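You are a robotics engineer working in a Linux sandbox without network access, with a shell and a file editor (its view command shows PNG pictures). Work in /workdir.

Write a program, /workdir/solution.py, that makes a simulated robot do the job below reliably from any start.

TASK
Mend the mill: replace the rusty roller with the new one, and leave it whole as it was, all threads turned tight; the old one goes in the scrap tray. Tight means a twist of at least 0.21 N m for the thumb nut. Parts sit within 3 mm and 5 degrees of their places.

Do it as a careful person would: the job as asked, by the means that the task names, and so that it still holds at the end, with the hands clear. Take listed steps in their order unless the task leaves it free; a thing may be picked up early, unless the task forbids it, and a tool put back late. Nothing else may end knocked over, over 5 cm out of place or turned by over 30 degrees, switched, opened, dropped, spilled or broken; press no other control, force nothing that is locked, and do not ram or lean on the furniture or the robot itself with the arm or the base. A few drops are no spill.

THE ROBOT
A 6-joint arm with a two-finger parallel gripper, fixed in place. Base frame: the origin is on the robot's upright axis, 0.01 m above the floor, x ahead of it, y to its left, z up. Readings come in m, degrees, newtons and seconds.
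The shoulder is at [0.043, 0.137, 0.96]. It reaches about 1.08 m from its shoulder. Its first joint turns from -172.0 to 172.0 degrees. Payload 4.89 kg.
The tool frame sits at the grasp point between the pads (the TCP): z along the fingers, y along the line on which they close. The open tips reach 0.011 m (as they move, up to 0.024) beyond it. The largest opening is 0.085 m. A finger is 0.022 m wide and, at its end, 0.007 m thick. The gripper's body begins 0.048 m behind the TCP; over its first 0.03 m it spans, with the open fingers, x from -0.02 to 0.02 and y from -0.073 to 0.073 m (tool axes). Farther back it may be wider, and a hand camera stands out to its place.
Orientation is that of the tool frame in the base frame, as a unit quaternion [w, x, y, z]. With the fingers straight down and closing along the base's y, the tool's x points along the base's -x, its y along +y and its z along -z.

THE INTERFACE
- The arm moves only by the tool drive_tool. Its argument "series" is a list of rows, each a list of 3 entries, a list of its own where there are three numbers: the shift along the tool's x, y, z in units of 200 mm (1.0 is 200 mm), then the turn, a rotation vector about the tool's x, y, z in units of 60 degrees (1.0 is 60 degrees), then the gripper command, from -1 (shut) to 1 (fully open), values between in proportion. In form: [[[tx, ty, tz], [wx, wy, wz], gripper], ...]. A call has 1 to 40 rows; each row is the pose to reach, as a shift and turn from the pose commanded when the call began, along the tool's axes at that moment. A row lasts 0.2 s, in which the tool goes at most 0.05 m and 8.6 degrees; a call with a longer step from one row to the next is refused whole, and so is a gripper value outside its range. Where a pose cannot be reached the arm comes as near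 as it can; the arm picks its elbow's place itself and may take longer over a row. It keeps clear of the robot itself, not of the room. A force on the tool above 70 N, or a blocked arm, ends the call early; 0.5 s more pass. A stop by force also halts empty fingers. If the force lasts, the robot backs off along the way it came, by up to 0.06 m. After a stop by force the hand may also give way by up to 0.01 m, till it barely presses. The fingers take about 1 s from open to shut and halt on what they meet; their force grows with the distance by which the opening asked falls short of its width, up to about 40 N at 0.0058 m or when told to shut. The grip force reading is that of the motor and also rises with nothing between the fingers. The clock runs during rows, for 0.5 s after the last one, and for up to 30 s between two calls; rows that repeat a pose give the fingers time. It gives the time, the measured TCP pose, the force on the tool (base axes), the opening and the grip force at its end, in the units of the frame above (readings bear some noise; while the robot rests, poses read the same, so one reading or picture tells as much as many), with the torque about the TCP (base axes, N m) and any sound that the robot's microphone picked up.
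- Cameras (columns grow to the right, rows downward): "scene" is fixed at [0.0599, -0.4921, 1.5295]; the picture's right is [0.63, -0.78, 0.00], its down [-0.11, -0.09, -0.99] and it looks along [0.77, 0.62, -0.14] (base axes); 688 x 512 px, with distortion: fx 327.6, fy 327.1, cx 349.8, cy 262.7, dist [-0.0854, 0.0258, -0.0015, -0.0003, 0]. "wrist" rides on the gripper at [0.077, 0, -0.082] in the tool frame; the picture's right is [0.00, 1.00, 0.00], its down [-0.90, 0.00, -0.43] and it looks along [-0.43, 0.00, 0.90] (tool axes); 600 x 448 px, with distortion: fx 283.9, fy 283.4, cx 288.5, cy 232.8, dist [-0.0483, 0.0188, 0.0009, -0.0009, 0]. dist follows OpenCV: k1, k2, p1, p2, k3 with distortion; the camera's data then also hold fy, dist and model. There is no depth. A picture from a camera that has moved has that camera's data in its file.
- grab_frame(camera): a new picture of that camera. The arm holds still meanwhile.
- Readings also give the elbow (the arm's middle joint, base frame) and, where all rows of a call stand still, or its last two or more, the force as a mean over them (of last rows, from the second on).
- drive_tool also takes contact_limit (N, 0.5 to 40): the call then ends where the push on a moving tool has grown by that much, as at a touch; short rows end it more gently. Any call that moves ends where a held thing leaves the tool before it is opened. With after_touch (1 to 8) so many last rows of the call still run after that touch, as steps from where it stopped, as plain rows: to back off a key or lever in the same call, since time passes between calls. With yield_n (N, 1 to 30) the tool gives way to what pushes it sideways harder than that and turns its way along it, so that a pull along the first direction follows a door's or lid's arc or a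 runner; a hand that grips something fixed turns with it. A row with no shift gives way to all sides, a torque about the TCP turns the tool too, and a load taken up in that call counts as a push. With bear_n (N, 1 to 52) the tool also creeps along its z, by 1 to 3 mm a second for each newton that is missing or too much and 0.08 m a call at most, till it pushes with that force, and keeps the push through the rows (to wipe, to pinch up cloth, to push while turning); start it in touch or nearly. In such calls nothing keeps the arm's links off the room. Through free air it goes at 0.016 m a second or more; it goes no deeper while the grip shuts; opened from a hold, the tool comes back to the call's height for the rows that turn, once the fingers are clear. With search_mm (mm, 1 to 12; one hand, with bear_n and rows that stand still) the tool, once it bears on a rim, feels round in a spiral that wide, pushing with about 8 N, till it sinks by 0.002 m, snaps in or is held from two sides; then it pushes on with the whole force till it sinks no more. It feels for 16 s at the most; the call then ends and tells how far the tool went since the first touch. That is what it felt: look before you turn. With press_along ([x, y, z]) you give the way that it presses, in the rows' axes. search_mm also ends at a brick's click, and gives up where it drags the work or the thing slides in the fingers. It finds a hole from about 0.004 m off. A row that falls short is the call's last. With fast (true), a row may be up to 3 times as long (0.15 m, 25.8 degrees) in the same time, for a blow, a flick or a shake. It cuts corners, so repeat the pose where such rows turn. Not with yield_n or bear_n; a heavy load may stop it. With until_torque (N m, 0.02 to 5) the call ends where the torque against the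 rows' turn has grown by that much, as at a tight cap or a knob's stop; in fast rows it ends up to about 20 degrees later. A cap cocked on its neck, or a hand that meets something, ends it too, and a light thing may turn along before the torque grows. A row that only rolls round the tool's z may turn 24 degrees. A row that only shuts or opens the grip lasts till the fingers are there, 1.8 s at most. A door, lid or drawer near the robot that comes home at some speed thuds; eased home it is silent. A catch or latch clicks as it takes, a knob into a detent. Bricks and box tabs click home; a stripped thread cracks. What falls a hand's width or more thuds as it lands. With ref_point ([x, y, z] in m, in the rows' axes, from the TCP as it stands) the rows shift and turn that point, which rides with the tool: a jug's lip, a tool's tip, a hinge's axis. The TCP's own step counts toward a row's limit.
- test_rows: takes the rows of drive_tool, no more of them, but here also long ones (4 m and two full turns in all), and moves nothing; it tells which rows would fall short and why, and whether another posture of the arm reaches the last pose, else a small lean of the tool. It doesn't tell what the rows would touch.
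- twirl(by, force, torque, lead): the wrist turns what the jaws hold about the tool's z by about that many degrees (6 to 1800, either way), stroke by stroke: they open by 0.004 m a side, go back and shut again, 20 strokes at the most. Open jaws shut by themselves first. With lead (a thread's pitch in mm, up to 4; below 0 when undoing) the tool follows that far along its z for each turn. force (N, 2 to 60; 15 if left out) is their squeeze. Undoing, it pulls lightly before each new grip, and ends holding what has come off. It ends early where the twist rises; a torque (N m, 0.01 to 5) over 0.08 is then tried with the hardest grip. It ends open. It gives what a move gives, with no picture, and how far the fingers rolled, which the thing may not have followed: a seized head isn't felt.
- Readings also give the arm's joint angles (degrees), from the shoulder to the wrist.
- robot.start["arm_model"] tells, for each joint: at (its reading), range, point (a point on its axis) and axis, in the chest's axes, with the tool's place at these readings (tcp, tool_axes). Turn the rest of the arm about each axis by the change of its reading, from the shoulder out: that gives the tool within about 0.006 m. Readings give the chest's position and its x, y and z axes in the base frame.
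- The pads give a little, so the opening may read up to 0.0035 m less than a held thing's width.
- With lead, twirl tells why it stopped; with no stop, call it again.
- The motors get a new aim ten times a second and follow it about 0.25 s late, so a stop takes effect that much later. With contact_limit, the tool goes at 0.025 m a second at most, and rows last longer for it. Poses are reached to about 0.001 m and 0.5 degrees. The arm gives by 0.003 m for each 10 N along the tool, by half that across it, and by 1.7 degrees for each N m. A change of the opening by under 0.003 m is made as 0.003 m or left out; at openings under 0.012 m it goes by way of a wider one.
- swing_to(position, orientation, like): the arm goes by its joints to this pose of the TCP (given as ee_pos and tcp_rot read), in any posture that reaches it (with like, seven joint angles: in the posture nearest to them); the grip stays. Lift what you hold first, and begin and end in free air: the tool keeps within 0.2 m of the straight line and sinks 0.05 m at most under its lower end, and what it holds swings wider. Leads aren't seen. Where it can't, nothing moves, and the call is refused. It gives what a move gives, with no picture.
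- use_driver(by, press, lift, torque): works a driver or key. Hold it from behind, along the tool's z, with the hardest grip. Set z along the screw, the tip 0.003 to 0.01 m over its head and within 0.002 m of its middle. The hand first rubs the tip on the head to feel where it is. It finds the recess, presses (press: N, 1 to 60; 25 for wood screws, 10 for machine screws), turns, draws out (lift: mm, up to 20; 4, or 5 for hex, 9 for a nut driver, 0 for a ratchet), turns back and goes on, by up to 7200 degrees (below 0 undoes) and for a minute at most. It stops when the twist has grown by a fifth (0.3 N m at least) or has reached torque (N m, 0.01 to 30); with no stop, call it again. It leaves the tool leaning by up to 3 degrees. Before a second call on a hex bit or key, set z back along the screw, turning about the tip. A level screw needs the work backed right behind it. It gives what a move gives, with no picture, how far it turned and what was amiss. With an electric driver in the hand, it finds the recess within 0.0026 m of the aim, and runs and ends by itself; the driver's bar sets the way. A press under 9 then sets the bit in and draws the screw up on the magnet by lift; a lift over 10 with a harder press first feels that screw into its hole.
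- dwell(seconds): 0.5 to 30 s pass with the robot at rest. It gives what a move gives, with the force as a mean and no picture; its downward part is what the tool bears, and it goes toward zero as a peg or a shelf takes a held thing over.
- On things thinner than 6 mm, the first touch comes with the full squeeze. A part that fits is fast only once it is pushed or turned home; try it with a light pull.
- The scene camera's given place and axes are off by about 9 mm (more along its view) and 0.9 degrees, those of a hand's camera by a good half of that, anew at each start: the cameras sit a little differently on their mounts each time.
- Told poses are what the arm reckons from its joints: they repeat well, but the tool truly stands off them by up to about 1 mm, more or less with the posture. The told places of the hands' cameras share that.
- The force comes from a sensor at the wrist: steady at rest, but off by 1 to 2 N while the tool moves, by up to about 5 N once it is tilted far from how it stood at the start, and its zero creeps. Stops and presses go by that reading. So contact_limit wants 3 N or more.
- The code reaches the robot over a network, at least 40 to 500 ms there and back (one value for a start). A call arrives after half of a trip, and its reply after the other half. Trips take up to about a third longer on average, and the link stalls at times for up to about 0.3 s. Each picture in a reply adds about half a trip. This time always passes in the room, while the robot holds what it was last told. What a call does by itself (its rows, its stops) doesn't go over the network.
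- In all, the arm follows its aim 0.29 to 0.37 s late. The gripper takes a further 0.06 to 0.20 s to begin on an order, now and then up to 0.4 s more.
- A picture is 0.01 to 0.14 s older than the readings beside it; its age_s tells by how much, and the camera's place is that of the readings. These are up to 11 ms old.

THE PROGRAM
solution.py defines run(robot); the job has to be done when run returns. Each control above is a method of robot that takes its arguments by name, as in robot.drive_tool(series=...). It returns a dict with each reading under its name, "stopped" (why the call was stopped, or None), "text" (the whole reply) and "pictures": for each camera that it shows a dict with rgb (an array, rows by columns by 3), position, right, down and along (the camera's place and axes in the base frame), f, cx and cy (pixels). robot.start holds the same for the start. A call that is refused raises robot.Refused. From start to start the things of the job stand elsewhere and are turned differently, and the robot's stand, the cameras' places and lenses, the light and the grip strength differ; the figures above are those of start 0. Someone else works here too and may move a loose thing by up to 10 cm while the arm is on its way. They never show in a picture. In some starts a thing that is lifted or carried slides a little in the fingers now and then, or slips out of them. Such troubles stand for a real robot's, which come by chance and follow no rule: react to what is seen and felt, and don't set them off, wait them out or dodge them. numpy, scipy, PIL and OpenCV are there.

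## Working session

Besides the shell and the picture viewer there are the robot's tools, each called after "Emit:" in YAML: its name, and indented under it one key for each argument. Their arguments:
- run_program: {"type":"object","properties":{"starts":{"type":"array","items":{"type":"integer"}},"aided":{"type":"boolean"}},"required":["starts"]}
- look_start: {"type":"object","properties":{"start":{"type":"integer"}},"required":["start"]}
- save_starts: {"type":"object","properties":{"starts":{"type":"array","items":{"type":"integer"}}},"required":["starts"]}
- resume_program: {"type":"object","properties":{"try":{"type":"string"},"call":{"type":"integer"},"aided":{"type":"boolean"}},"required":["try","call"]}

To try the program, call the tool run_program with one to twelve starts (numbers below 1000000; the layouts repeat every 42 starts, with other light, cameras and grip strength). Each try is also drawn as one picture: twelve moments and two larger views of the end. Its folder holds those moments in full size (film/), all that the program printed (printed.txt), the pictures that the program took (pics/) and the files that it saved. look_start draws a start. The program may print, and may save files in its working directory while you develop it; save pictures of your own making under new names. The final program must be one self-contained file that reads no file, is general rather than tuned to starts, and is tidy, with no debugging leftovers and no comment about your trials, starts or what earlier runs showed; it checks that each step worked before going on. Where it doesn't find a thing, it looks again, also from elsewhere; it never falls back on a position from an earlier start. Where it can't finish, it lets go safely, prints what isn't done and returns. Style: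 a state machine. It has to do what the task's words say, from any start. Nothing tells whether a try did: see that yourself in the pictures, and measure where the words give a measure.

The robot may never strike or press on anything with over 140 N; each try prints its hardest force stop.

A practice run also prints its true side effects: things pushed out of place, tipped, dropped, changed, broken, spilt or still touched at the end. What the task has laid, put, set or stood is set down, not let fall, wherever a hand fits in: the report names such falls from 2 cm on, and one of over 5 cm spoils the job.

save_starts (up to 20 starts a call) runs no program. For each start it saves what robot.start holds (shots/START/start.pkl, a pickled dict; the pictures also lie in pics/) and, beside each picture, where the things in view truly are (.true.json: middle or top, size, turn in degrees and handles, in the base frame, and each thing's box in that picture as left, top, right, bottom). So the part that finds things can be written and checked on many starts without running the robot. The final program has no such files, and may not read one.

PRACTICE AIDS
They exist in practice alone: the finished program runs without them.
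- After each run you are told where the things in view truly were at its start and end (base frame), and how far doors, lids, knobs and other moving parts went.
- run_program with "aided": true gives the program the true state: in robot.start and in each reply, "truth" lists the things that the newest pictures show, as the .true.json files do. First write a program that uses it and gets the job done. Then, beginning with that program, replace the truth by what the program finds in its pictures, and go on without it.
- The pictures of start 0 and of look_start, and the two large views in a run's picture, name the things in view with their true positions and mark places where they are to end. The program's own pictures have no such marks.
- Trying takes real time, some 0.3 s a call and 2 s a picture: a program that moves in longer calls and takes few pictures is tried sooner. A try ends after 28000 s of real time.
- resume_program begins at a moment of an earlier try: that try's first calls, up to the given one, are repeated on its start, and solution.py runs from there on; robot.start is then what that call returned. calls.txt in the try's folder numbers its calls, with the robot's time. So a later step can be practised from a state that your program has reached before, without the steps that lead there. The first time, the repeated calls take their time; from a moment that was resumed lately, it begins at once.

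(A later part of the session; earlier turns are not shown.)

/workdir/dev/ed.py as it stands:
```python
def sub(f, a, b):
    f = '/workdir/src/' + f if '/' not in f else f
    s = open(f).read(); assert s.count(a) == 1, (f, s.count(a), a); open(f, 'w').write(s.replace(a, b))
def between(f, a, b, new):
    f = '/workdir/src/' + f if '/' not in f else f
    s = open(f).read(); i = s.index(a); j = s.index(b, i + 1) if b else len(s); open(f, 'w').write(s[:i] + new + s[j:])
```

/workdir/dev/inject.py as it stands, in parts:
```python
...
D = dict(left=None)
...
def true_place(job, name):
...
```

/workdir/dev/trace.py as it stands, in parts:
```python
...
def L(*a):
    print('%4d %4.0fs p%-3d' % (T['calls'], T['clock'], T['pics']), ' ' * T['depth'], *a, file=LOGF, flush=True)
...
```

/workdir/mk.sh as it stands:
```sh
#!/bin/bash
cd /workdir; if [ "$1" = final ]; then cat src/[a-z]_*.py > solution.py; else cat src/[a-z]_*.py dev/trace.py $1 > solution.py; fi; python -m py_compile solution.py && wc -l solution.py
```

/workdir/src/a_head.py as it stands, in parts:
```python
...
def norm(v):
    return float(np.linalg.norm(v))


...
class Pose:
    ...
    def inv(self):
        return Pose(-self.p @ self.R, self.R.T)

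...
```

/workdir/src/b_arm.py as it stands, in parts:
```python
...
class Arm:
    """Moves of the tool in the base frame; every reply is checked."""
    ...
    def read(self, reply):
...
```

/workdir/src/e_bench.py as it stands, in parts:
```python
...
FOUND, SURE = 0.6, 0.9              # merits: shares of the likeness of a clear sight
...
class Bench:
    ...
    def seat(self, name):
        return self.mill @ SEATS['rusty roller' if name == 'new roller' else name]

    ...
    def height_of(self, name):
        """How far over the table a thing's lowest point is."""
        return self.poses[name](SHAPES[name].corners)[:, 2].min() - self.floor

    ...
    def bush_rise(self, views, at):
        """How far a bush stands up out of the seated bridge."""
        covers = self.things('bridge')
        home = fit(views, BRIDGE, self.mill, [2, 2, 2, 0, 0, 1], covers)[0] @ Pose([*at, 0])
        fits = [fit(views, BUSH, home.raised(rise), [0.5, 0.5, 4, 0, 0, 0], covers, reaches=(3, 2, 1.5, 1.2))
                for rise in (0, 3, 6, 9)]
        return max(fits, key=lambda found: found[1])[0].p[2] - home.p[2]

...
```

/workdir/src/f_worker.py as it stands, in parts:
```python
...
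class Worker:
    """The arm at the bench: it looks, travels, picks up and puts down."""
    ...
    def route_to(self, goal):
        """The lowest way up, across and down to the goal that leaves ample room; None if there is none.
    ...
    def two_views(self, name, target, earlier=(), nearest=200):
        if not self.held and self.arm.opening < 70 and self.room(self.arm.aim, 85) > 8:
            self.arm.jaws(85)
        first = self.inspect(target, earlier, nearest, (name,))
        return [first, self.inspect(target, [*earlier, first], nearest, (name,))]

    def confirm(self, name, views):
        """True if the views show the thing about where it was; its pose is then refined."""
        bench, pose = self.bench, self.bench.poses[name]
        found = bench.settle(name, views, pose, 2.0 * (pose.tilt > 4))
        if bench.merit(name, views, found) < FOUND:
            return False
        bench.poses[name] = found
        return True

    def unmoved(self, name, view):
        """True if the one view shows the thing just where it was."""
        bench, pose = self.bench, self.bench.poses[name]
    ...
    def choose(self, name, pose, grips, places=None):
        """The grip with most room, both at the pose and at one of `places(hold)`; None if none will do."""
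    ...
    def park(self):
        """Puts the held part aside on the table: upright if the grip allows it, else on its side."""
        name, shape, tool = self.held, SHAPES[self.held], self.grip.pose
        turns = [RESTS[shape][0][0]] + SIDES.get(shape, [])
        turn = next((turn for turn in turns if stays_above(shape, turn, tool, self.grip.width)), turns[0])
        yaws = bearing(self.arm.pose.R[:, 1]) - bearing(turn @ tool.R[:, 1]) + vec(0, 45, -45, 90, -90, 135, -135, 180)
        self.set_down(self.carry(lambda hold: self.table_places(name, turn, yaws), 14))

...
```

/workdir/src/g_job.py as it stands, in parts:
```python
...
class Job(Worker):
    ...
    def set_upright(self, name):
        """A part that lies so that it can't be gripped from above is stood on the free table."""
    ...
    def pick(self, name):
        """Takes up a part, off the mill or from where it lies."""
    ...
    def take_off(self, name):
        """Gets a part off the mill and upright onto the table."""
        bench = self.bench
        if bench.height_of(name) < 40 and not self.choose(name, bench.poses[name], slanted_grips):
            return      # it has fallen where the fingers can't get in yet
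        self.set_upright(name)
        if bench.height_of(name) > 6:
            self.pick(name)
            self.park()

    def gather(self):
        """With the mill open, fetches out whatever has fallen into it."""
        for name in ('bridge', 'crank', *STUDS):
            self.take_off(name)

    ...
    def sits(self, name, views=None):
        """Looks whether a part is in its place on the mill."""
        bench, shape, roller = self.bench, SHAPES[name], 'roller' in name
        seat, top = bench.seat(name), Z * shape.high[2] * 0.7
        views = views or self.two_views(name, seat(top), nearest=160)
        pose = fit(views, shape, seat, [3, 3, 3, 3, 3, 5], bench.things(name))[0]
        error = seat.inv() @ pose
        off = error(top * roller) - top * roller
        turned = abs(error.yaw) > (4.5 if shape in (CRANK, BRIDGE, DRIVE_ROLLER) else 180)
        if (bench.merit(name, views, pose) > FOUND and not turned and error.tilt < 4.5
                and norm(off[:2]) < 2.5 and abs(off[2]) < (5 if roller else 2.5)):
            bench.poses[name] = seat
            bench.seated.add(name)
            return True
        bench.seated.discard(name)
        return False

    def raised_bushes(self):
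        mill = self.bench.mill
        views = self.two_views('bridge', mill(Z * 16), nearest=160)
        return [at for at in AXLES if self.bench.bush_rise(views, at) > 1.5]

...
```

```bash
cd /workdir && cat > /tmp/e6.py <<'E'
exec(open('/workdir/dev/ed.py').read())
sub('g_job.py', "        off = error(top * roller) - top * roller\n", "        off = error(mark) - mark\n")
sub('g_job.py', '''        seat, top = bench.seat(name), Z * shape.high[2] * 0.7
        views = views or self.two_views(name, seat(top), nearest=160)''', '''        seat, mark = bench.seat(name), Z * 100 if roller else shape.middle
        views = views or self.two_views(name, seat(mark), nearest=160)''')
sub('g_job.py', "pose) > FOUND and not turned", "pose) > 0.75 * FOUND and not turned")
sub('g_job.py', "bush_rise(views, at) > 1.5", "bush_rise(views, at) > 1.2")
between('g_job.py', "        bench = self.bench\n        if bench.height_of(name) < 40 and", "    def gather", '''        bench, pose = self.bench, self.bench.poses[name]
        if bench.height_of(name) < 40 and not any(self.choose(name, pose, grips) for grips in (plain_grips, slanted_grips)):
            return      # it has fallen where the fingers can't get in yet
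        self.set_upright(name)
        if bench.height_of(name) > 6:
            self.pick(name)
            self.park()

''')
E
python /tmp/e6.py && cat > dev/slips.py <<'E'

P_DROP, MAX_DROPS = 0.3, 3
_take = Worker.take
def take_(self, name):
    D['left'] = None; _take(self, name)
    if 'seed' not in D: D['seed'] = 1; random.seed(str(self.arm.robot.start['pictures']['wrist']['f']) + str(self.arm.robot.start['ee_pos']))
    if D.get('n', 0) < MAX_DROPS and D.get('last') != name and random.random() < P_DROP: D['left'] = random.randrange(0, 34)
Worker.take = take_
_ff = Worker.find_fallen
def ff_(self):
    name = self.held; D['n'] = D.get('n', 0) + 1; D['last'] = name
    c, t = true_place(self, name)
    L('TRUE', name, 'unseen' if c is None else (self.bench.mill.inv()(c), t['tilt']))
    _ff(self)
Worker.find_fallen = ff_
_jaws = Arm.jaws
def jaws_(self, o): D['left'] = None; _jaws(self, o)
Arm.jaws = jaws_
E
cat >> dev/trace.py <<'E'
_route = Worker.travel
def route_(self, goal):
    if self.held:
        r = self.route_to(goal)
        if r and norm((r[0].p - r[-1].p)[:2]) > 5: L('route', self.held, ' '.join(str(self.bench.mill.inv()((p @ self.hold).p).round().astype(int)) for p in r))
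    _route(self, goal)
Worker.travel = route_
E
./mk.sh "dev/inject.py dev/slips.py"
```

```text
1983 solution.py
```

Emit:
run_program:
  starts: [12,147,11,19,4,16,17,20]
  aided: true

```text
start 12: the program ran to its end; ended at 1158 s after 446 calls; force stops 0; side effects: none; picture: runs/026_start12/film.png
truly, at the start (base frame, m): drive roller middle [0.5, 0.559, 0.835], turned -26.0 degrees; roller middle [0.452, 0.556, 0.824], turned -41.0 degrees; roller middle [0.577, 0.402, 0.809], turned 38.0 degrees; bridge plate middle [0.489, 0.546, 0.876], turned -41.0 degrees; bronze bush middle [0.452, 0.556, 0.881], turned -41.0 degrees; bronze bush middle [0.503, 0.511, 0.881], turned -41.0 degrees; mill crank middle [0.482, 0.523, 0.93], turned -116.0 degrees; thumb nut middle [0.423, 0.605, 0.889], turned -41.0 degrees; thumb nut middle [0.555, 0.488, 0.889], turned -41.0 degrees; rusty roller middle [0.503, 0.511, 0.824], turned -41.0 degrees; scrap tray top [0.764, 0.347, 0.745], turned -26.0 degrees
truly, at the end (base frame, m): drive roller middle [0.5, 0.559, 0.835], turned -26.0 degrees; roller middle [0.452, 0.556, 0.824], turned -41.0 degrees; roller middle [0.503, 0.511, 0.824], turned 109.0 degrees; bridge plate middle [0.489, 0.546, 0.876], turned -42.0 degrees; bronze bush middle [0.501, 0.559, 0.881], turned -42.0 degrees; bronze bush middle [0.453, 0.556, 0.882], turned -42.0 degrees; bronze bush middle [0.503, 0.511, 0.882], turned -42.0 degrees; mill crank middle [0.575, 0.644, 0.772], turned 154.0 degrees; thumb nut middle [0.67, 0.48, 0.748], turned 97.0 degrees; rusty roller middle [0.76, 0.329, 0.77], turned 150.0 degrees; scrap tray top [0.764, 0.347, 0.745], turned -26.0 degrees
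Trouble in "tighten the left nut": dropped
Trouble in "tighten the left nut": the hand has no room at the left nut
Trouble in "tighten the left nut": the hand has no room at the left nut
Trouble in "tighten the left nut": the hand has no room at the left nut
Not done: tighten the left nut; tighten the right nut; seat the bushes; put on the crank; check the tray; withdraw

start 147: the program ran to its end; ended at 2412 s after 855 calls; force stops 0; side effects: mill crank on the floor; picture: runs/026_start147/film.png
truly, at the start (base frame, m): drive roller middle [0.665, 0.578, 0.834], turned -28.0 degrees; roller middle [0.617, 0.576, 0.824], turned -43.0 degrees; roller middle [0.529, 0.541, 0.809], turned 88.0 degrees; bridge plate middle [0.654, 0.566, 0.876], turned -43.0 degrees; bronze bush middle [0.665, 0.578, 0.881], turned -43.0 degrees; bronze bush middle [0.617, 0.576, 0.881], turned -43.0 degrees; bronze bush middle [0.667, 0.53, 0.881], turned -43.0 degrees; mill crank middle [0.646, 0.542, 0.929], turned -118.0 degrees; thumb nut middle [0.589, 0.626, 0.889], turned -43.0 degrees; thumb nut middle [0.718, 0.506, 0.889], turned -43.0 degrees; rusty roller middle [0.667, 0.53, 0.824], turned -43.0 degrees; scrap tray top [0.7, 0.357, 0.745], turned 48.0 degrees; scrap tray middle [0.7, 0.357, 0.756], turned 48.0 degrees
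truly, at the end (base frame, m): drive roller middle [0.665, 0.578, 0.834], turned -27.0 degrees; roller middle [0.617, 0.576, 0.824], turned -43.0 degrees; roller middle [0.667, 0.53, 0.824], turned -43.0 degrees; bridge plate middle [0.653, 0.566, 0.876], turned -43.0 degrees; bronze bush middle [0.665, 0.578, 0.881], turned -43.0 degrees; bronze bush middle [0.617, 0.576, 0.881], turned -43.0 degrees; bronze bush middle [0.667, 0.53, 0.881], turned -43.0 degrees; thumb nut middle [0.589, 0.626, 0.889], turned -137.0 degrees; thumb nut middle [0.718, 0.506, 0.889], turned 140.0 degrees; rusty roller middle [0.71, 0.346, 0.769], turned -128.0 degrees; scrap tray top [0.7, 0.357, 0.745], turned 48.0 degrees; scrap tray middle [0.7, 0.357, 0.756], turned 48.0 degrees
Trouble in "take off the crank": dropped
Trouble in "take off the bridge": dropped
Trouble in "fit the new roller": dropped
Trouble in "put on the crank": it slipped out of the fingers
Trouble in "put on the crank": the crank is not to be seen
Trouble in "put on the crank": the crank is not to be seen
Trouble in "put on the crank": the crank is not to be seen
Not done: put on the crank; check the tray; withdraw

start 11: the program ran to its end; ended at 3586 s after 689 calls; force stops 0; side effects: none; picture: runs/026_start11/film.png
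truly, at the start (base frame, m): drive roller middle [0.654, 0.603, 0.828], turned -30.0 degrees; roller middle [0.606, 0.603, 0.817], turned -45.0 degrees; roller middle [0.832, 0.524, 0.802], turned 123.0 degrees; bridge plate middle [0.642, 0.591, 0.869], turned -45.0 degrees; bronze bush middle [0.654, 0.603, 0.874], turned -45.0 degrees; bronze bush middle [0.606, 0.603, 0.874], turned -45.0 degrees; bronze bush middle [0.654, 0.555, 0.874], turned -45.0 degrees; mill crank middle [0.634, 0.567, 0.923], turned -120.0 degrees; thumb nut middle [0.58, 0.653, 0.882], turned -45.0 degrees; thumb nut middle [0.704, 0.528, 0.882], turned -45.0 degrees; rusty roller middle [0.654, 0.555, 0.817], turned -45.0 degrees; scrap tray top [0.882, 0.313, 0.738], turned -44.0 degrees
truly, at the end (base frame, m): drive roller middle [0.654, 0.603, 0.828], turned -30.0 degrees; roller middle [0.606, 0.603, 0.817], turned -45.0 degrees; roller middle [0.654, 0.555, 0.817], turned -165.0 degrees; bridge plate middle [0.512, 0.483, 0.751], turned -10.0 degrees; bronze bush middle [0.509, 0.467, 0.745], turned -9.0 degrees; bronze bush middle [0.482, 0.506, 0.746], turned -10.0 degrees; bronze bush middle [0.549, 0.493, 0.746], turned -12.0 degrees; mill crank middle [0.479, 0.711, 0.764], turned -120.0 degrees; thumb nut middle [0.578, 0.754, 0.741], turned 61.0 degrees; thumb nut middle [0.677, 0.4, 0.741], turned 97.0 degrees; rusty roller middle [0.882, 0.315, 0.763], turned 142.0 degrees; scrap tray top [0.882, 0.313, 0.738], turned -44.0 degrees
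Trouble in "take off the bridge": dropped
Trouble in "put on the bridge": the bridge is not to be seen
Trouble in "put on the bridge": the bridge is not to be seen
Trouble in "put on the bridge": the bridge is not to be seen
Trouble in "put on the bridge": the bridge is not to be seen
Not done: put on the bridge; tighten the left nut; tighten the right nut; seat the bushes; put on the crank; check the tray; withdraw

start 19: the program ran to its end; ended at 2005 s after 619 calls; force stops 0; side effects: none; picture: runs/026_start19/film.png
truly, at the start (base frame, m): drive roller middle [0.115, 0.859, 0.828], turned 20.0 degrees; roller middle [0.084, 0.822, 0.817], turned 5.0 degrees; roller middle [0.289, 0.788, 0.802], turned 160.0 degrees; bridge plate middle [0.117, 0.842, 0.869], turned 5.0 degrees; bronze bush middle [0.115, 0.859, 0.874], turned 5.0 degrees; bronze bush middle [0.084, 0.822, 0.874], turned 5.0 degrees; bronze bush middle [0.152, 0.828, 0.874], turned 5.0 degrees; mill crank middle [0.129, 0.821, 0.923], turned -70.0 degrees; thumb nut middle [0.029, 0.834, 0.882], turned 5.0 degrees; thumb nut middle [0.204, 0.85, 0.882], turned 5.0 degrees; rusty roller middle [0.152, 0.828, 0.817], turned 5.0 degrees; scrap tray top [0.526, 0.849, 0.738], turned 22.0 degrees
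truly, at the end (base frame, m): drive roller middle [0.115, 0.859, 0.828], turned 20.0 degrees; roller middle [0.084, 0.822, 0.817], turned 5.0 degrees; roller middle [0.152, 0.829, 0.817], turned -84.0 degrees; bridge plate middle [0.116, 0.842, 0.869], turned 5.0 degrees; bronze bush middle [0.115, 0.859, 0.874], turned 5.0 degrees; bronze bush middle [0.084, 0.823, 0.874], turned 5.0 degrees; bronze bush middle [0.152, 0.829, 0.874], turned 5.0 degrees; mill crank middle [0.129, 0.821, 0.923], turned -70.0 degrees; thumb nut middle [0.029, 0.834, 0.882], turned -138.0 degrees; thumb nut middle [0.204, 0.85, 0.882], turned 77.0 degrees; rusty roller middle [0.521, 0.848, 0.762], turned -163.0 degrees; scrap tray top [0.526, 0.849, 0.738], turned 22.0 degrees
Trouble in "take off the crank": dropped
Trouble in "undo the left nut": dropped
Trouble in "undo the right nut": dropped

start 4: the program ran to its end; ended at 1617 s after 560 calls; force stops 0; side effects: none; picture: runs/026_start4/film.png
truly, at the start (base frame, m): drive roller middle [0.474, -0.624, 0.83], turned -161.0 degrees; roller middle [0.505, -0.588, 0.819], turned -176.0 degrees; roller middle [0.275, -0.526, 0.804], turned -177.0 degrees; bridge plate middle [0.473, -0.607, 0.871], turned -176.0 degrees; bronze bush middle [0.474, -0.624, 0.876], turned -176.0 degrees; bronze bush middle [0.505, -0.588, 0.876], turned -176.0 degrees; bronze bush middle [0.438, -0.592, 0.876], turned -176.0 degrees; mill crank middle [0.461, -0.585, 0.925], turned 109.0 degrees; thumb nut middle [0.56, -0.601, 0.884], turned -176.0 degrees; thumb nut middle [0.385, -0.613, 0.884], turned -176.0 degrees; rusty roller middle [0.438, -0.592, 0.819], turned -176.0 degrees; scrap tray top [0.114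, -0.715, 0.74], turned -155.0 degrees
truly, at the end (base frame, m): drive roller middle [0.474, -0.624, 0.83], turned -161.0 degrees; roller middle [0.505, -0.588, 0.819], turned -176.0 degrees; roller middle [0.437, -0.592, 0.819], turned 93.0 degrees; bridge plate middle [0.473, -0.607, 0.871], turned -176.0 degrees; bronze bush middle [0.474, -0.624, 0.876], turned -176.0 degrees; bronze bush middle [0.505, -0.588, 0.876], turned -176.0 degrees; bronze bush middle [0.438, -0.593, 0.876], turned -176.0 degrees; mill crank middle [0.46, -0.585, 0.925], turned 109.0 degrees; thumb nut middle [0.56, -0.601, 0.884], turned -153.0 degrees; thumb nut middle [0.385, -0.613, 0.884], turned 43.0 degrees; rusty roller middle [0.121, -0.729, 0.764], turned -139.0 degrees; scrap tray top [0.114, -0.715, 0.74], turned -155.0 degrees

start 16: the program ran to its end; ended at 1675 s after 637 calls; force stops 0; side effects: none; picture: runs/026_start16/film.png
truly, at the start (base frame, m): drive roller middle [0.18, 0.783, 0.835], turned 11.0 degrees; roller middle [0.144, 0.751, 0.825], turned -4.0 degrees; roller middle [0.362, 0.808, 0.81], turned 176.0 degrees; bridge plate middle [0.179, 0.766, 0.877], turned -4.0 degrees; bronze bush middle [0.144, 0.751, 0.882], turned -4.0 degrees; bronze bush middle [0.212, 0.747, 0.882], turned -4.0 degrees; mill crank middle [0.188, 0.743, 0.931], turned -79.0 degrees; thumb nut middle [0.091, 0.772, 0.89], turned -4.0 degrees; thumb nut middle [0.267, 0.76, 0.89], turned -4.0 degrees; rusty roller middle [0.212, 0.747, 0.825], turned -4.0 degrees; scrap tray top [0.545, 0.785, 0.746], turned 23.0 degrees
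truly, at the end (base frame, m): drive roller middle [0.181, 0.783, 0.835], turned 11.0 degrees; roller middle [0.144, 0.751, 0.825], turned -4.0 degrees; roller middle [0.212, 0.747, 0.825], turned -94.0 degrees; bridge plate middle [-0.105, 0.696, 0.758], turned 176.0 degrees; bronze bush middle [-0.104, 0.712, 0.753], turned 177.0 degrees; bronze bush middle [-0.072, 0.676, 0.753], turned 175.0 degrees; bronze bush middle [-0.14, 0.681, 0.753], turned 176.0 degrees; mill crank middle [0.003, 0.828, 0.772], turned -124.0 degrees; thumb nut middle [-0.098, 0.815, 0.749], turned 136.0 degrees; thumb nut middle [0.247, 0.892, 0.749], turned 147.0 degrees; rusty roller middle [0.535, 0.79, 0.77], turned -157.0 degrees; scrap tray top [0.545, 0.785, 0.746], turned 23.0 degrees
Trouble in "take off the bridge": dropped
Trouble in "draw the rusty roller": it slipped out of the fingers
Trouble in "put on the bridge": dropped
Trouble in "put on the bridge": the bridge does not go onto its seat
Trouble in "put on the bridge": the bridge did not come to rest where it should
Trouble in "put on the bridge": the bridge did not come to rest where it should
While letting go: the bridge did not come to rest where it should
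Not done: put on the bridge; tighten the left nut; tighten the right nut; seat the bushes; put on the crank; check the tray; withdraw

start 17: the program ran to its end; ended at 1731 s after 581 calls; force stops 0; side effects: none; picture: runs/026_start17/film.png
truly, at the start (base frame, m): drive roller middle [0.561, 0.518, 0.837], turned -30.0 degrees; roller middle [0.513, 0.518, 0.826], turned -45.0 degrees; roller middle [0.59, 0.35, 0.811], turned 52.0 degrees; bridge plate middle [0.549, 0.506, 0.878], turned -45.0 degrees; bronze bush middle [0.561, 0.518, 0.883], turned -45.0 degrees; bronze bush middle [0.513, 0.518, 0.883], turned -45.0 degrees; bronze bush middle [0.561, 0.47, 0.883], turned -45.0 degrees; mill crank middle [0.541, 0.483, 0.932], turned -120.0 degrees; thumb nut middle [0.486, 0.568, 0.891], turned -45.0 degrees; thumb nut middle [0.612, 0.444, 0.891], turned -45.0 degrees; rusty roller middle [0.561, 0.47, 0.826], turned -45.0 degrees; scrap tray top [0.873, 0.248, 0.747], turned -72.0 degrees
truly, at the end (base frame, m): drive roller middle [0.561, 0.518, 0.837], turned -30.0 degrees; roller middle [0.513, 0.518, 0.826], turned -45.0 degrees; roller middle [0.561, 0.47, 0.826], turned 104.0 degrees; bridge plate middle [0.549, 0.506, 0.878], turned -45.0 degrees; bronze bush middle [0.561, 0.518, 0.883], turned -45.0 degrees; bronze bush middle [0.513, 0.518, 0.883], turned -45.0 degrees; bronze bush middle [0.561, 0.47, 0.883], turned -45.0 degrees; mill crank middle [0.636, 0.695, 0.756], turned 163.0 degrees; thumb nut middle [0.486, 0.568, 0.891], turned 172.0 degrees; thumb nut middle [0.612, 0.444, 0.891], turned 29.0 degrees; rusty roller middle [0.857, 0.251, 0.772], turned 110.0 degrees; scrap tray top [0.873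, 0.248, 0.747], turned -72.0 degrees
Trouble in "take off the crank": dropped
Trouble in "draw the rusty roller": dropped
Trouble in "put on the crank": the hand has no room at the crank
Trouble in "put on the crank": the hand has no room at the crank
Trouble in "put on the crank": the hand has no room at the crank
Trouble in "put on the crank": the hand has no room at the crank
Not done: put on the crank; check the tray; withdraw

start 20: the program ran to its end; ended at 1803 s after 658 calls; force stops 0; side effects: none; picture: runs/026_start20/film.png
truly, at the start (base frame, m): drive roller middle [0.152, 0.794, 0.833], turned 18.0 degrees; roller middle [0.12, 0.759, 0.822], turned 3.0 degrees; roller middle [0.187, 0.676, 0.807], turned 13.0 degrees; bridge plate middle [0.153, 0.777, 0.874], turned 3.0 degrees; bronze bush middle [0.12, 0.759, 0.879], turned 3.0 degrees; bronze bush middle [0.188, 0.762, 0.879], turned 3.0 degrees; mill crank middle [0.165, 0.755, 0.928], turned -72.0 degrees; thumb nut middle [0.065, 0.773, 0.887], turned 3.0 degrees; thumb nut middle [0.241, 0.782, 0.887], turned 3.0 degrees; rusty roller middle [0.188, 0.762, 0.822], turned 3.0 degrees; scrap tray top [0.517, 0.844, 0.743], turned 3.0 degrees
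truly, at the end (base frame, m): drive roller middle [0.152, 0.794, 0.833], turned 18.0 degrees; roller middle [0.12, 0.759, 0.822], turned 3.0 degrees; roller middle [0.188, 0.762, 0.822], turned 124.0 degrees; bridge plate middle [0.153, 0.777, 0.874], turned 3.0 degrees; bronze bush middle [0.152, 0.794, 0.879], turned 3.0 degrees; bronze bush middle [0.12, 0.758, 0.879], turned 3.0 degrees; bronze bush middle [0.188, 0.762, 0.879], turned 3.0 degrees; mill crank middle [0.165, 0.755, 0.928], turned -72.0 degrees; thumb nut middle [0.065, 0.773, 0.887], turned 31.0 degrees; thumb nut middle [0.241, 0.782, 0.887], turned 160.0 degrees; rusty roller middle [0.498, 0.846, 0.767], turned -166.0 degrees; scrap tray top [0.517, 0.844, 0.743], turned 3.0 degrees
Trouble in "undo the right nut": dropped
Trouble in "draw the rusty roller": dropped
```

```bash
cd /workdir && ls && wc -l src/*.py && cat mk.sh lg && ls runs | tail -30
```

```text
__pycache__
dev
lg
mk.sh
pics
runs
shots
solution.py
src
start0
summ.py
  115 src/a_head.py
  160 src/b_arm.py
  192 src/c_shapes.py
  268 src/d_vision.py
  236 src/e_bench.py
  456 src/f_worker.py
  409 src/g_job.py
 1836 total
#!/bin/bash
cd /workdir; if [ "$1" = final ]; then cat src/[a-z]_*.py > solution.py; else cat src/[a-z]_*.py dev/trace.py $1 > solution.py; fi; python -m py_compile solution.py && wc -l solution.py
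#!/bin/bash
# lg RUN [grep-pattern]: compact log
for d in /workdir/runs/$1; do echo "# $(basename $d)"; grep -E "${2:-.}" $d/log.txt | sed -E -e 's/ +/ /g' -e 's/\[ /[/g' -e 's/ \]/]/g' -e 's/^ ?([0-9]+) [0-9]+s /\1 /' | cut -c1-${W:-130}; done
023_start132
023_start134
023_start136
023_start139
023_start144
023_start147
023_start148
023_start152
023_start153
023_start162
023_start167
024_start134
025_start0
025_start1
025_start12
025_start14
025_start15
025_start2
025_start3
025_start5
025_start7
025_start9
026_start11
026_start12
026_start147
026_start16
026_start17
026_start19
026_start20
026_start4
```

```bash
cd /workdir && cat src/a_head.py src/b_arm.py src/c_shapes.py
```

```text
"""Mend the cane mill: swap the rusty roller for the new one.

Lengths are in mm, angles in degrees, forces in N.  The mill frame has its origin in the middle
of the seated bridge plate, x along the plate towards the rusty roller's end, and z up.
"""
from collections import namedtuple
from itertools import product

import cv2
import numpy as np
from scipy.optimize import minimize
from scipy.spatial.transform import Rotation

X, Y, Z = np.eye(3)


class Trouble(Exception):
    """A step did not work."""


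class Slipped(Trouble):
    """The part has left the fingers."""


def vec(*values):
    return np.array(values, float)


def norm(v):
    return float(np.linalg.norm(v))


def unit(v):
    v = np.asarray(v, float)
    return v / np.maximum(np.linalg.norm(v, axis=-1, keepdims=True), 1e-9)


def wrap(angle, period=360.0):
    return (angle + period / 2) % period - period / 2


def rot(vector):
    return Rotation.from_rotvec(np.array(vector, float), degrees=True).as_matrix()


def rotvec(matrix):
    return Rotation.from_matrix(matrix).as_rotvec(degrees=True)


def bearing(v):
    return float(np.degrees(np.arctan2(v[1], v[0])))


def angle_between(a, b):
    return float(np.degrees(np.arccos(np.clip(unit(a) @ unit(b), -1, 1))))


def aligning(a, b):
    """The smallest rotation that takes direction a to direction b."""
    return rot(unit(np.cross(a, b)) * angle_between(a, b))


def down(heading, pitch=0.0):
    """Tool axes with the fingers down and the camera facing `heading`; pitch swings the tips that way."""
    return rot(Z * heading) @ rot(-Y * pitch) @ np.diag([-1.0, 1.0, -1.0])


class Pose:
    """A place and axes.  `a @ b` chains poses; `a(points)` maps points out of the frame."""

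    def __init__(self, p=(0, 0, 0), R=None):
        self.p = np.array(p, float)
        self.R = np.eye(3) if R is None else R

    def __call__(self, points):
        return np.asarray(points, float) @ self.R.T + self.p

    def __matmul__(self, other):
        return Pose(self(other.p), self.R @ other.R)

    def inv(self):
        return Pose(-self.p @ self.R, self.R.T)

    def shifted(self, by):
        return Pose(self.p + by, self.R)

    def raised(self, height):
        return self.shifted(Z * height)

    def at_height(self, z):
        return self.raised(z - self.p[2])

    def backed(self, distance):
        return self.shifted(-distance * self.axis)

    def towards(self, other, share):
        return Pose(self.p + share * (other.p - self.p), rot(share * rotvec(other.R @ self.R.T)) @ self.R)

    def turned(self, vector, pivot):
        return Pose(pivot + rot(vector) @ (self.p - pivot), rot(vector) @ self.R)

    def spun(self, angle):
        return Pose(self.p, self.R @ rot(Z * angle))

    @property
    def axis(self):
        return self.R[:, 2]

    @property
    def yaw(self):
        return bearing(self.R[:, 0])

    @property
    def tilt(self):
        return angle_between(self.axis, Z)


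# ---------------------------------------------------------------- the arm

class Kinematics:
    """Closed-form joint angles for the posture that the arm starts in."""

    def __init__(self, start):
        model = start['arm_model']
        point, axis = np.array(model['point']) * 1000, np.array(model['axis'])
        self.origin = np.array(start['chest position']) * 1000 + point[0]
        across = axis[1]

        def span(a, b):
            return norm(np.cross(b - a, across))

        self.upper, self.fore = span(point[1], point[3]), span(point[3], point[4])
        self.side = float((point[5] - point[0]) @ across)
        self.knuckle = abs(float((point[6] - point[5]) @ axis[5]))
        self.hand = abs(float((np.array(model['tcp']) * 1000 - point[5]) @ axis[6]))

    def solve(self, pose):
        """Joint angles, the reach to spare and the joints' places, or None."""
        wrist = pose.p - self.hand * pose.axis - self.origin
        radius = norm(wrist[:2])
        if radius < self.side + 60:
            return None
        swing = bearing(wrist) - np.degrees(np.arcsin(self.side / radius))
        out, across = rot(Z * swing).T[:2]
        knuckle = unit(np.cross(pose.axis, across))
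        end = wrist - self.knuckle * knuckle - self.side * across
        length = norm(end)
        reach = min(length, self.upper + self.fore)
        lift = np.arctan2(end[2], end @ out) + np.arccos(
            np.clip((self.upper ** 2 + reach ** 2 - self.fore ** 2) / (2 * self.upper * reach), -1, 1))
        elbow = self.upper * (np.cos(lift) * out + np.sin(lift) * Z)
        fore = end - elbow
        nod = 90 + np.degrees(np.arctan2(knuckle[2], knuckle @ out) - np.arctan2(fore[2], fore @ out))
        return dict(swing=wrap(swing), lift=np.degrees(lift), nod=nod, bend=angle_between(across, pose.axis),
                    roll=np.degrees(np.arctan2(pose.R[:, 1] @ knuckle, -pose.R[:, 0] @ knuckle)),
                    spare=self.upper + self.fore - length, length=length,
                    chain=self.origin + np.array([elbow, end, end + self.side * across, wrist]))

    def reaches(self, pose, spare=3.0, roll=172.0):
        s = self.solve(pose)
        return bool(s and s['spare'] > spare and s['length'] > 300 and abs(s['swing']) < 165 and s['lift'] < 90
                    and 35 < s['bend'] < 145 and 10 < s['nod'] < 235 and abs(s['roll']) <= roll)


class Arm:
    """Moves of the tool in the base frame; every reply is checked."""

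    def __init__(self, robot):
        self.robot = robot
        self.kin = Kinematics(robot.start)
        self.read(robot.start)
        self.aim = self.pose
        self.opening = min(self.width, 85.0)
        self.held_width = 0.0

    def read(self, reply):
        w, x, y, z = reply['tcp_rot']
        self.pose = Pose(np.array(reply['ee_pos']) * 1000, Rotation.from_quat([x, y, z, w]).as_matrix())
        self.force = np.array(reply.get('mean force', reply['contact_force']), float)
        self.width = reply['gripper_width'] * 1000
        self.text = reply['text']
        self.stopped = reply['stopped'] or ''
        self.fell_short = 'out of reach' in self.text

    def drive(self, poses, **options):
        """Runs the poses as rows; true if they ran to their end."""
        for first in range(0, len(poses), 40):
            part = poses[first:first + 40]
            steps = [self.aim.inv() @ pose for pose in part]
            rows = [[(s.p / 200).tolist(), (rotvec(s.R) / 60).tolist(), self.opening / 42.5 - 1] for s in steps]
            self.read(self.robot.drive_tool(series=rows, **options))
            ended = bool(self.stopped or self.fell_short)
            self.aim = self.pose if ended else part[-1]
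            if self.held_width and ('left the tool' in self.stopped or self.width < 0.6 * self.held_width):
                raise Slipped('it slipped out of the fingers')
            if ended:
                return False
        return True

    def path(self, start, goal, step, turn):
        """Poses along the straight line, with the wrist rolling the way that its range allows.

        A change that is mostly a turn about the vertical is made about the vertical, so that what is held stays upright.
        """
        ends = [self.kin.solve(pose) for pose in (start, goal)]
        roll, swing = (ends[1][joint] - ends[0][joint] if all(ends) else 0.0 for joint in ('roll', 'swing'))
        quaternion = Rotation.from_matrix(goal.R @ start.R.T).as_quat()
        spin = Z * (swing - roll + wrap(2 * np.degrees(np.arctan2(*quaternion[2:])) - swing + roll))
        if norm(rotvec(goal.R @ (rot(spin) @ start.R).T)) > 20:
            spin = start.axis * roll
        lean = rotvec(goal.R @ (rot(spin) @ start.R).T)
        whole = max(norm(lean + rot(lean * t) @ spin) for t in (0, 0.5, 1))
        count = max(1, int(np.ceil(max(norm(goal.p - start.p) / step, whole / turn))))
        shares = np.arange(1, count + 1) / count
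        if step > 10 and count > 1:
            shares = np.r_[0.3 / count, shares[:-1], 1 - 0.3 / count, 1]
        return [Pose(start.p + t * (goal.p - start.p), rot(lean * t) @ rot(spin * t) @ start.R) for t in shares]

    def go(self, goal, step=30.0, within=2.0):
        """A move through free air, trimmed until the tool reads `within` so many mm of the goal."""
        for attempt in range(5):
            if not self.drive(self.path(self.aim, goal, step, 8.0)):
                raise Trouble('a move ended early: ' + (self.stopped or 'out of reach'))
            error = self.pose.inv() @ goal
            if norm(error.p) <= within and norm(rotvec(error.R)) <= max(within * 0.6, 0.25):
                return
            if attempt < 4:
                self.aim = self.aim.towards(self.pose, 1.0 if norm(error.p) > 2 else 0.6)

    def feel(self, goal, limit=5.0, step=2.0):
        """A guarded move; true if it met something."""
        rows = self.path(self.aim, goal, step, 2.0)
        done = self.drive(rows + rows[-1:], contact_limit=limit)
        if self.fell_short:
            raise Trouble('a guarded move is out of reach')
        return not done

    def press(self, force, wiggle=0.0, **options):
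        """Bears straight down, circling by `wiggle`; gives how far the tool sank."""
        start = self.aim
        rows = [start.shifted(wiggle * rot(Z * angle)[:, 0]) for angle in range(0, 720, 60)] + [start] * 4
        self.drive(rows, bear_n=force, press_along=(-start.R[2]).tolist(), **options)
        self.aim = self.pose
        return start.p[2] - self.pose.p[2]

    def weigh(self):
        """The upward force on the resting tool."""
        self.drive([self.aim] * 2)
        return self.force[2]

    def ease(self, force):
        """Rises till no more than this upward force is left."""
        for _ in range(4):
            excess = self.weigh() - force
            if excess < 1.0:
                break
            self.drive([self.aim.raised(min(0.3 * excess, 8.0))])
        self.aim = self.pose

    def jaws(self, opening):
        self.opening, self.held_width = float(np.clip(opening, 0, 85)), 0.0
        self.drive([self.aim] * 3)

    def twirl(self, way, **options):
        """Turns a thumb nut on (way 1) or off (way -1) till the robot stops by itself, and gives the reason."""
        self.held_width = 0.0
        for _ in range(6):
            self.read(self.robot.twirl(by=1800 * way, force=25, lead=PITCH * way, **options))
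            if 'stopped' in self.text:
                break
        self.aim, self.opening = self.pose, 0.0 if 'still held' in self.text else self.width
        return self.text

    def picture(self):
        return self.robot.grab_frame(camera='wrist')['pictures']['wrist']


# ---------------------------------------------------------------- models of the things

class Piece:
    """A convex prism, with samples along its edges and over its faces."""

    def __init__(self, outline, low, high, colour, smooth=False, place=Pose(), taper=1.0):
        outline = np.array(outline, float)
        count = len(outline)
        foot = place(np.c_[outline, np.full(count, low)])
        head = place(np.c_[outline * taper, np.full(count, high)])
        sides = unit(np.cross(np.roll(foot, -1, 0) - foot, head - foot))
        self.colour = colour
        self.corners = np.vstack([foot, head])
        self.normals = np.vstack([sides, -place.axis, place.axis])
        self.offsets = (self.normals * np.vstack([foot, foot[0], head[0]])).sum(1)
        edges, skin = [], []
        for i in range(count):
            j = (i + 1) % count
            for a, b, other, soft in ((foot[i], foot[j], -place.axis, 0), (head[i], head[j], place.axis, 0),
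                                      (foot[i], head[i], sides[i - 1], smooth)):
                edges += [np.r_[p, unit(b - a), sides[i], other, soft] for p in self.spread(a, b, 2.5)]
            for a, b in zip(self.spread(foot[i], foot[j], 7.0), self.spread(head[i], head[j], 7.0 * taper)):
                skin += [np.r_[p, sides[i]] for p in self.spread(a, b, 7.0)]
        low_corner, high_corner = outline.min(0), outline.max(0)
        for z, normal in ((low, -place.axis), (high, place.axis)):
            grid = place([(x, y, z) for x in self.spread(low_corner[0], high_corner[0], 5.0)
                          for y in self.spread(low_corner[1], high_corner[1], 5.0)])
            skin += [np.r_[p, normal] for p in grid if (self.normals @ p - self.offsets).max() < 0.01]
        self.edges, self.skin = np.array(edges), np.array(skin)

    @staticmethod
    def spread(a, b, spacing):
        count = max(1, int(round(norm(b - a) / spacing)))
        return [a + (b - a) * (k + 0.5) / count for k in range(count)]


def box(xs, ys, zs, colour, place=Pose()):
    return Piece([(xs[0], ys[0]), (xs[1], ys[0]), (xs[1], ys[1]), (xs[0], ys[1])], *zs, colour, place=place)


def rod(diameter, low, high, colour, at=(0, 0), taper=1.0):
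    count = 24 if diameter > 20 else 16
    angles = np.arange(count) * 2 * np.pi / count
    outline = np.c_[np.cos(angles), np.sin(angles)] * diameter / (1 + np.cos(np.pi / count))
    return Piece(outline, low, high, colour, True, Pose([*at, 0]), taper)


def hole(diameter, z, at=(0, 0)):
    """Edge samples round the mouth of a bore in a top face."""
    spokes = [rot(Z * a)[:, 0] for a in np.arange(0, 360, 15)]
    return np.array([np.r_[vec(*at, z) + s * diameter / 2, np.cross(Z, s), Z, Z, 0] for s in spokes])


class Shape:
    """A rigid thing made of convex pieces."""

    def __init__(self, pieces, holes=()):
        self.pieces = pieces
        self.normals = np.vstack([p.normals for p in pieces]).astype(np.float32)
        self.offsets = np.concatenate([p.offsets for p in pieces]).astype(np.float32)
        self.firsts = np.cumsum([0] + [len(p.offsets) for p in pieces[:-1]])
        self.corners = np.vstack([p.corners for p in pieces])
        self.low, self.high = self.corners.min(0), self.corners.max(0)
        self.middle = (self.low + self.high) / 2
        self.radius = np.linalg.norm(self.corners - self.middle, axis=1).max()
        edges = np.vstack([p.edges for p in pieces] + list(holes))
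        self.edges = edges[self.distance(edges[:, :3]) > -0.2]
        skin = np.vstack([p.skin for p in pieces])
        outside = self.distance(skin[:, :3] + 0.3 * skin[:, 3:]) > 0
        self.skin = skin[outside]
        self.colours = np.concatenate([[p.colour] * len(p.skin) for p in pieces])[outside]
        cloud = np.vstack([self.corners, self.edges[:, :3], self.skin[:, :3]])
        self.cloud = cloud[np.unique(np.round(cloud / 6), axis=0, return_index=True)[1]]

    def distance(self, points, cap=40.0):
        """A lower bound of each point's distance from the shape; negative inside."""
        result = np.full(len(points), cap)
        near = (np.maximum(self.low - points, points - self.high).max(1) < cap)
        if near.any():
            heights = points[near].astype(np.float32) @ self.normals.T - self.offsets
            result[near] = np.minimum(np.maximum.reduceat(heights, self.firsts, 1).min(1), cap)
        return result

    def hides(self, eye, points):
        """Which points the shape covers as seen from the eye."""
        hidden = np.zeros(len(points), bool)
        near = np.linalg.norm(np.cross(unit(points - eye), self.middle - eye), axis=1) < self.radius
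        if near.any():
            heights = points[near].astype(np.float32) @ self.normals.T - (self.offsets - np.float32(0.25))
            rates = (eye - points[near]).astype(np.float32) @ self.normals.T
            cuts = -heights / np.where(rates == 0, np.float32(1e-6), rates)
            enter = np.maximum.reduceat(np.where(rates < 0, cuts, 0), self.firsts, 1)
            leave = np.minimum.reduceat(np.where(rates >= 0, cuts, 1), self.firsts, 1)
            hidden[near] = (np.maximum(enter, 0) < np.minimum(leave, 1)).any(1)
        return hidden


BENCH_RANGE = (775.0, 975.0)        # base heights between which the bridge is searched for
TABLE = -135.3                      # heights and places in the mill frame
SOCKET_FOOT = -120.3
DRIVE_AT, SOUND_AT, RUSTY_AT = (0.0, 17.0), (-34.0, -17.0), (34.0, -17.0)
STUDS = {'left nut': (-88.0, 0.0), 'right nut': (88.0, 0.0)}
PITCH = 1.25
TOOTH = 30.0


def roller_shape(colour, flanks, square=False):
    """A roller along z, from the end of its lower pin."""
    tooth = [(18.5, -2.2), (27.0, -0.6), (27.0, 0.6), (18.5, 2.2)]
    teeth = [Piece(tooth, 88, 101.5, flanks, place=Pose().spun(a)) for a in np.arange(0, 360, TOOTH)]
    end = [box((-4.1, 4.1), (-4.1, 4.1), (136, 157.5), colour)] if square else []
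    return Shape([rod(12, 0, 13, colour), rod(40.5, 13, 87, flanks), rod(39, 87, 103, colour),
                  rod(24, 103, 111, colour), rod(12, 111, 136, colour)] + teeth + end)


def frame_walls(x, y, thick, zs, colour):
    return [box((-x, x), (-y, thick - y), zs, colour), box((-x, x), (y - thick, y), zs, colour),
            box((-x, thick - x), (-y, y), zs, colour), box((x - thick, x), (-y, y), zs, colour)]


def tip_reach(opening):
    """How far the finger tips stand beyond the TCP."""
    return float(np.sqrt(57.2 ** 2 - (opening / 2 - 5) ** 2) - 33.1)


HANDS = {}


def hand_shape(opening):
    """The gripper in the tool frame."""
    opening = round(opening)
    if opening not in HANDS:
        half, tip = opening / 2, tip_reach(opening)
        pieces = [box((-20, 20), (-45, 45), (-78, -48), 'dark'), rod(80, -150, -78, 'dark')]
        link = [(12, -50), (45, -70), (half + 31, tip - 78), (half + 22, tip - 40), (half + 3, tip - 40)]
        finger = [(half, tip - 40), (half + 12, tip - 40), (half + 7.5, tip), (half, tip)]
        for side in (0, 180):
            place = Pose(R=rot(Z * side) @ np.array([Y, Z, X]).T)
            pieces += [Piece(finger, -11, 11, 'dark', place=place),
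                       Piece(cv2.convexHull(np.float32(link))[:, 0], -17, 17, 'dark', place=place)]
        HANDS[opening] = Shape(pieces)
    return HANDS[opening]


AXLES = (DRIVE_AT, SOUND_AT, RUSTY_AT)
NEW_ROLLER, DRIVE_ROLLER = roller_shape('steel', 'mirror'), roller_shape('steel', 'mirror', square=True)
RUSTY_ROLLER = roller_shape('brown', 'brown')
FRAME = Shape([box((-110, 110), (-60, 60), (TABLE, -107.5), 'red'), box((-138, 138), (-13, 13), (TABLE, -129), 'red'),
               box((-13, 13), (-84, -60), (-110, -107.5), 'steel')] + frame_walls(110, 60, 4, (-108, -101), 'red')
              + [rod(22, -108, -6, 'red', at) for at in STUDS.values()]
              + [rod(8, -6, 21, 'steel', at) for at in STUDS.values()], [hole(14.7, -107.5, at) for at in AXLES])
BRIDGE = Shape([box((-105, 105), (-29, 29), (-6, 6), 'yellow')] + [rod(25.2, 6, 16, 'brown', at) for at in AXLES],
               [hole(10.5, 6, at) for at in STUDS.values()] + [hole(14.5, 16, at) for at in AXLES])
BUSH = Shape([rod(25.2, 6, 16, 'brown')], [hole(14.5, 16)])
NUT = Shape([rod(29.4, -2, 7, 'dark'), rod(18, -7, -2, 'dark')])
CRANK = Shape([box((-12, 12), (-12, 12), (0, 23), 'steel'), box((-12, 89.5), (-12, 12), (23, 29), 'steel'),
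               rod(20.8, 29, 68, 'brown', (77, 0), 1.3), rod(27, 68, 78, 'brown', (77, 0), 0.69)])
STAND = Shape([box((-32, 32), (-32, 32), (0, 20), 'brown')], [hole(15.5, 20)])
TRAY = Shape([box((-54, 54), (-99, 99), (0, 4), 'dark')] + frame_walls(54, 99, 4, (0, 30), 'dark'))
CAMERA_BODY = Shape([box((55, 99), (-22, 22), (-115, -72), 'dark')])
CAMERA_AT, CAMERA_ALONG = vec(77, 0, -82), unit([-0.43, 0, 0.9])

SHAPES = {'frame': FRAME, 'bridge': BRIDGE, 'drive roller': DRIVE_ROLLER, 'sound roller': NEW_ROLLER,
          'rusty roller': RUSTY_ROLLER, 'new roller': NEW_ROLLER, 'crank': CRANK, 'left nut': NUT, 'right nut': NUT,
          'stand': STAND, 'tray': TRAY}
SEATS = {'frame': Pose(), 'bridge': Pose(), 'drive roller': Pose([*DRIVE_AT, SOCKET_FOOT]).spun(15),
         'sound roller': Pose([*SOUND_AT, SOCKET_FOOT]), 'rusty roller': Pose([*RUSTY_AT, SOCKET_FOOT]),
         'crank': Pose([*DRIVE_AT, 16.9], rot(Z * -75) @ rot(Y * 2.6)),
         **{name: Pose([*at, 13]) for name, at in STUDS.items()}}

# How each shape may rest: the turn from upright, the yaws to try, and how far it may tilt from there.
ROUND = range(0, 360, 15)
ROLLER_RESTS = [(rot(Y * 0), (0, 10, 20), 0.0)] + [(rot(Y * tilt), ROUND, 5.0) for tilt in (85.5, 70, 55, 102, 15)]
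RESTS = {NEW_ROLLER: ROLLER_RESTS, RUSTY_ROLLER: ROLLER_RESTS, DRIVE_ROLLER: ROLLER_RESTS,
         NUT: [(rot(Y * 0), (0,), 0.0), (rot(Y * 90), ROUND, 2.0), (rot(Y * 180), (0,), 0.0)],
         CRANK: [(rot(turn), ROUND, 1.0) for turn in (Y * 16, X * 90, X * -90, Y * 151)]
         + [(rot(Y * pitch) @ rot(X * side), ROUND, 8.0) for pitch in (20, -20) for side in (90, -90)],
         BRIDGE: [(rot(Y * 0), range(0, 360, 6), 0.0)]
         + [(rot(turn), range(0, 360, 8), 6.0) for turn in (Y * 11, Y * -11, X * 25, X * -25)],
         STAND: [(rot(Y * 0), range(0, 90, 10), 0.0)], TRAY: [(rot(Y * 0), range(0, 180, 6), 0.0)]}
# Spots on top of other things where a fallen part may come to lie.
LEDGES = {'frame': [(x, y, -107.5) for x in (-81, -27, 27, 81) for y in (-28, 28)],
          'bridge': [(x, 0, 6) for x in (-65, 0, 65)], 'stand': [(0, 0, 20), (0, 0, 7)],
          'tray': [(x, y, 4) for x in (-20, 20) for y in (-60, 0, 60)]}


def resting(shape, turn, place):
    """The pose with the given axes, its middle over the place and its lowest point at the place's height."""
    middle = turn @ shape.middle
    return Pose(place - vec(middle[0], middle[1], (shape.corners @ turn[2]).min()), turn)
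```

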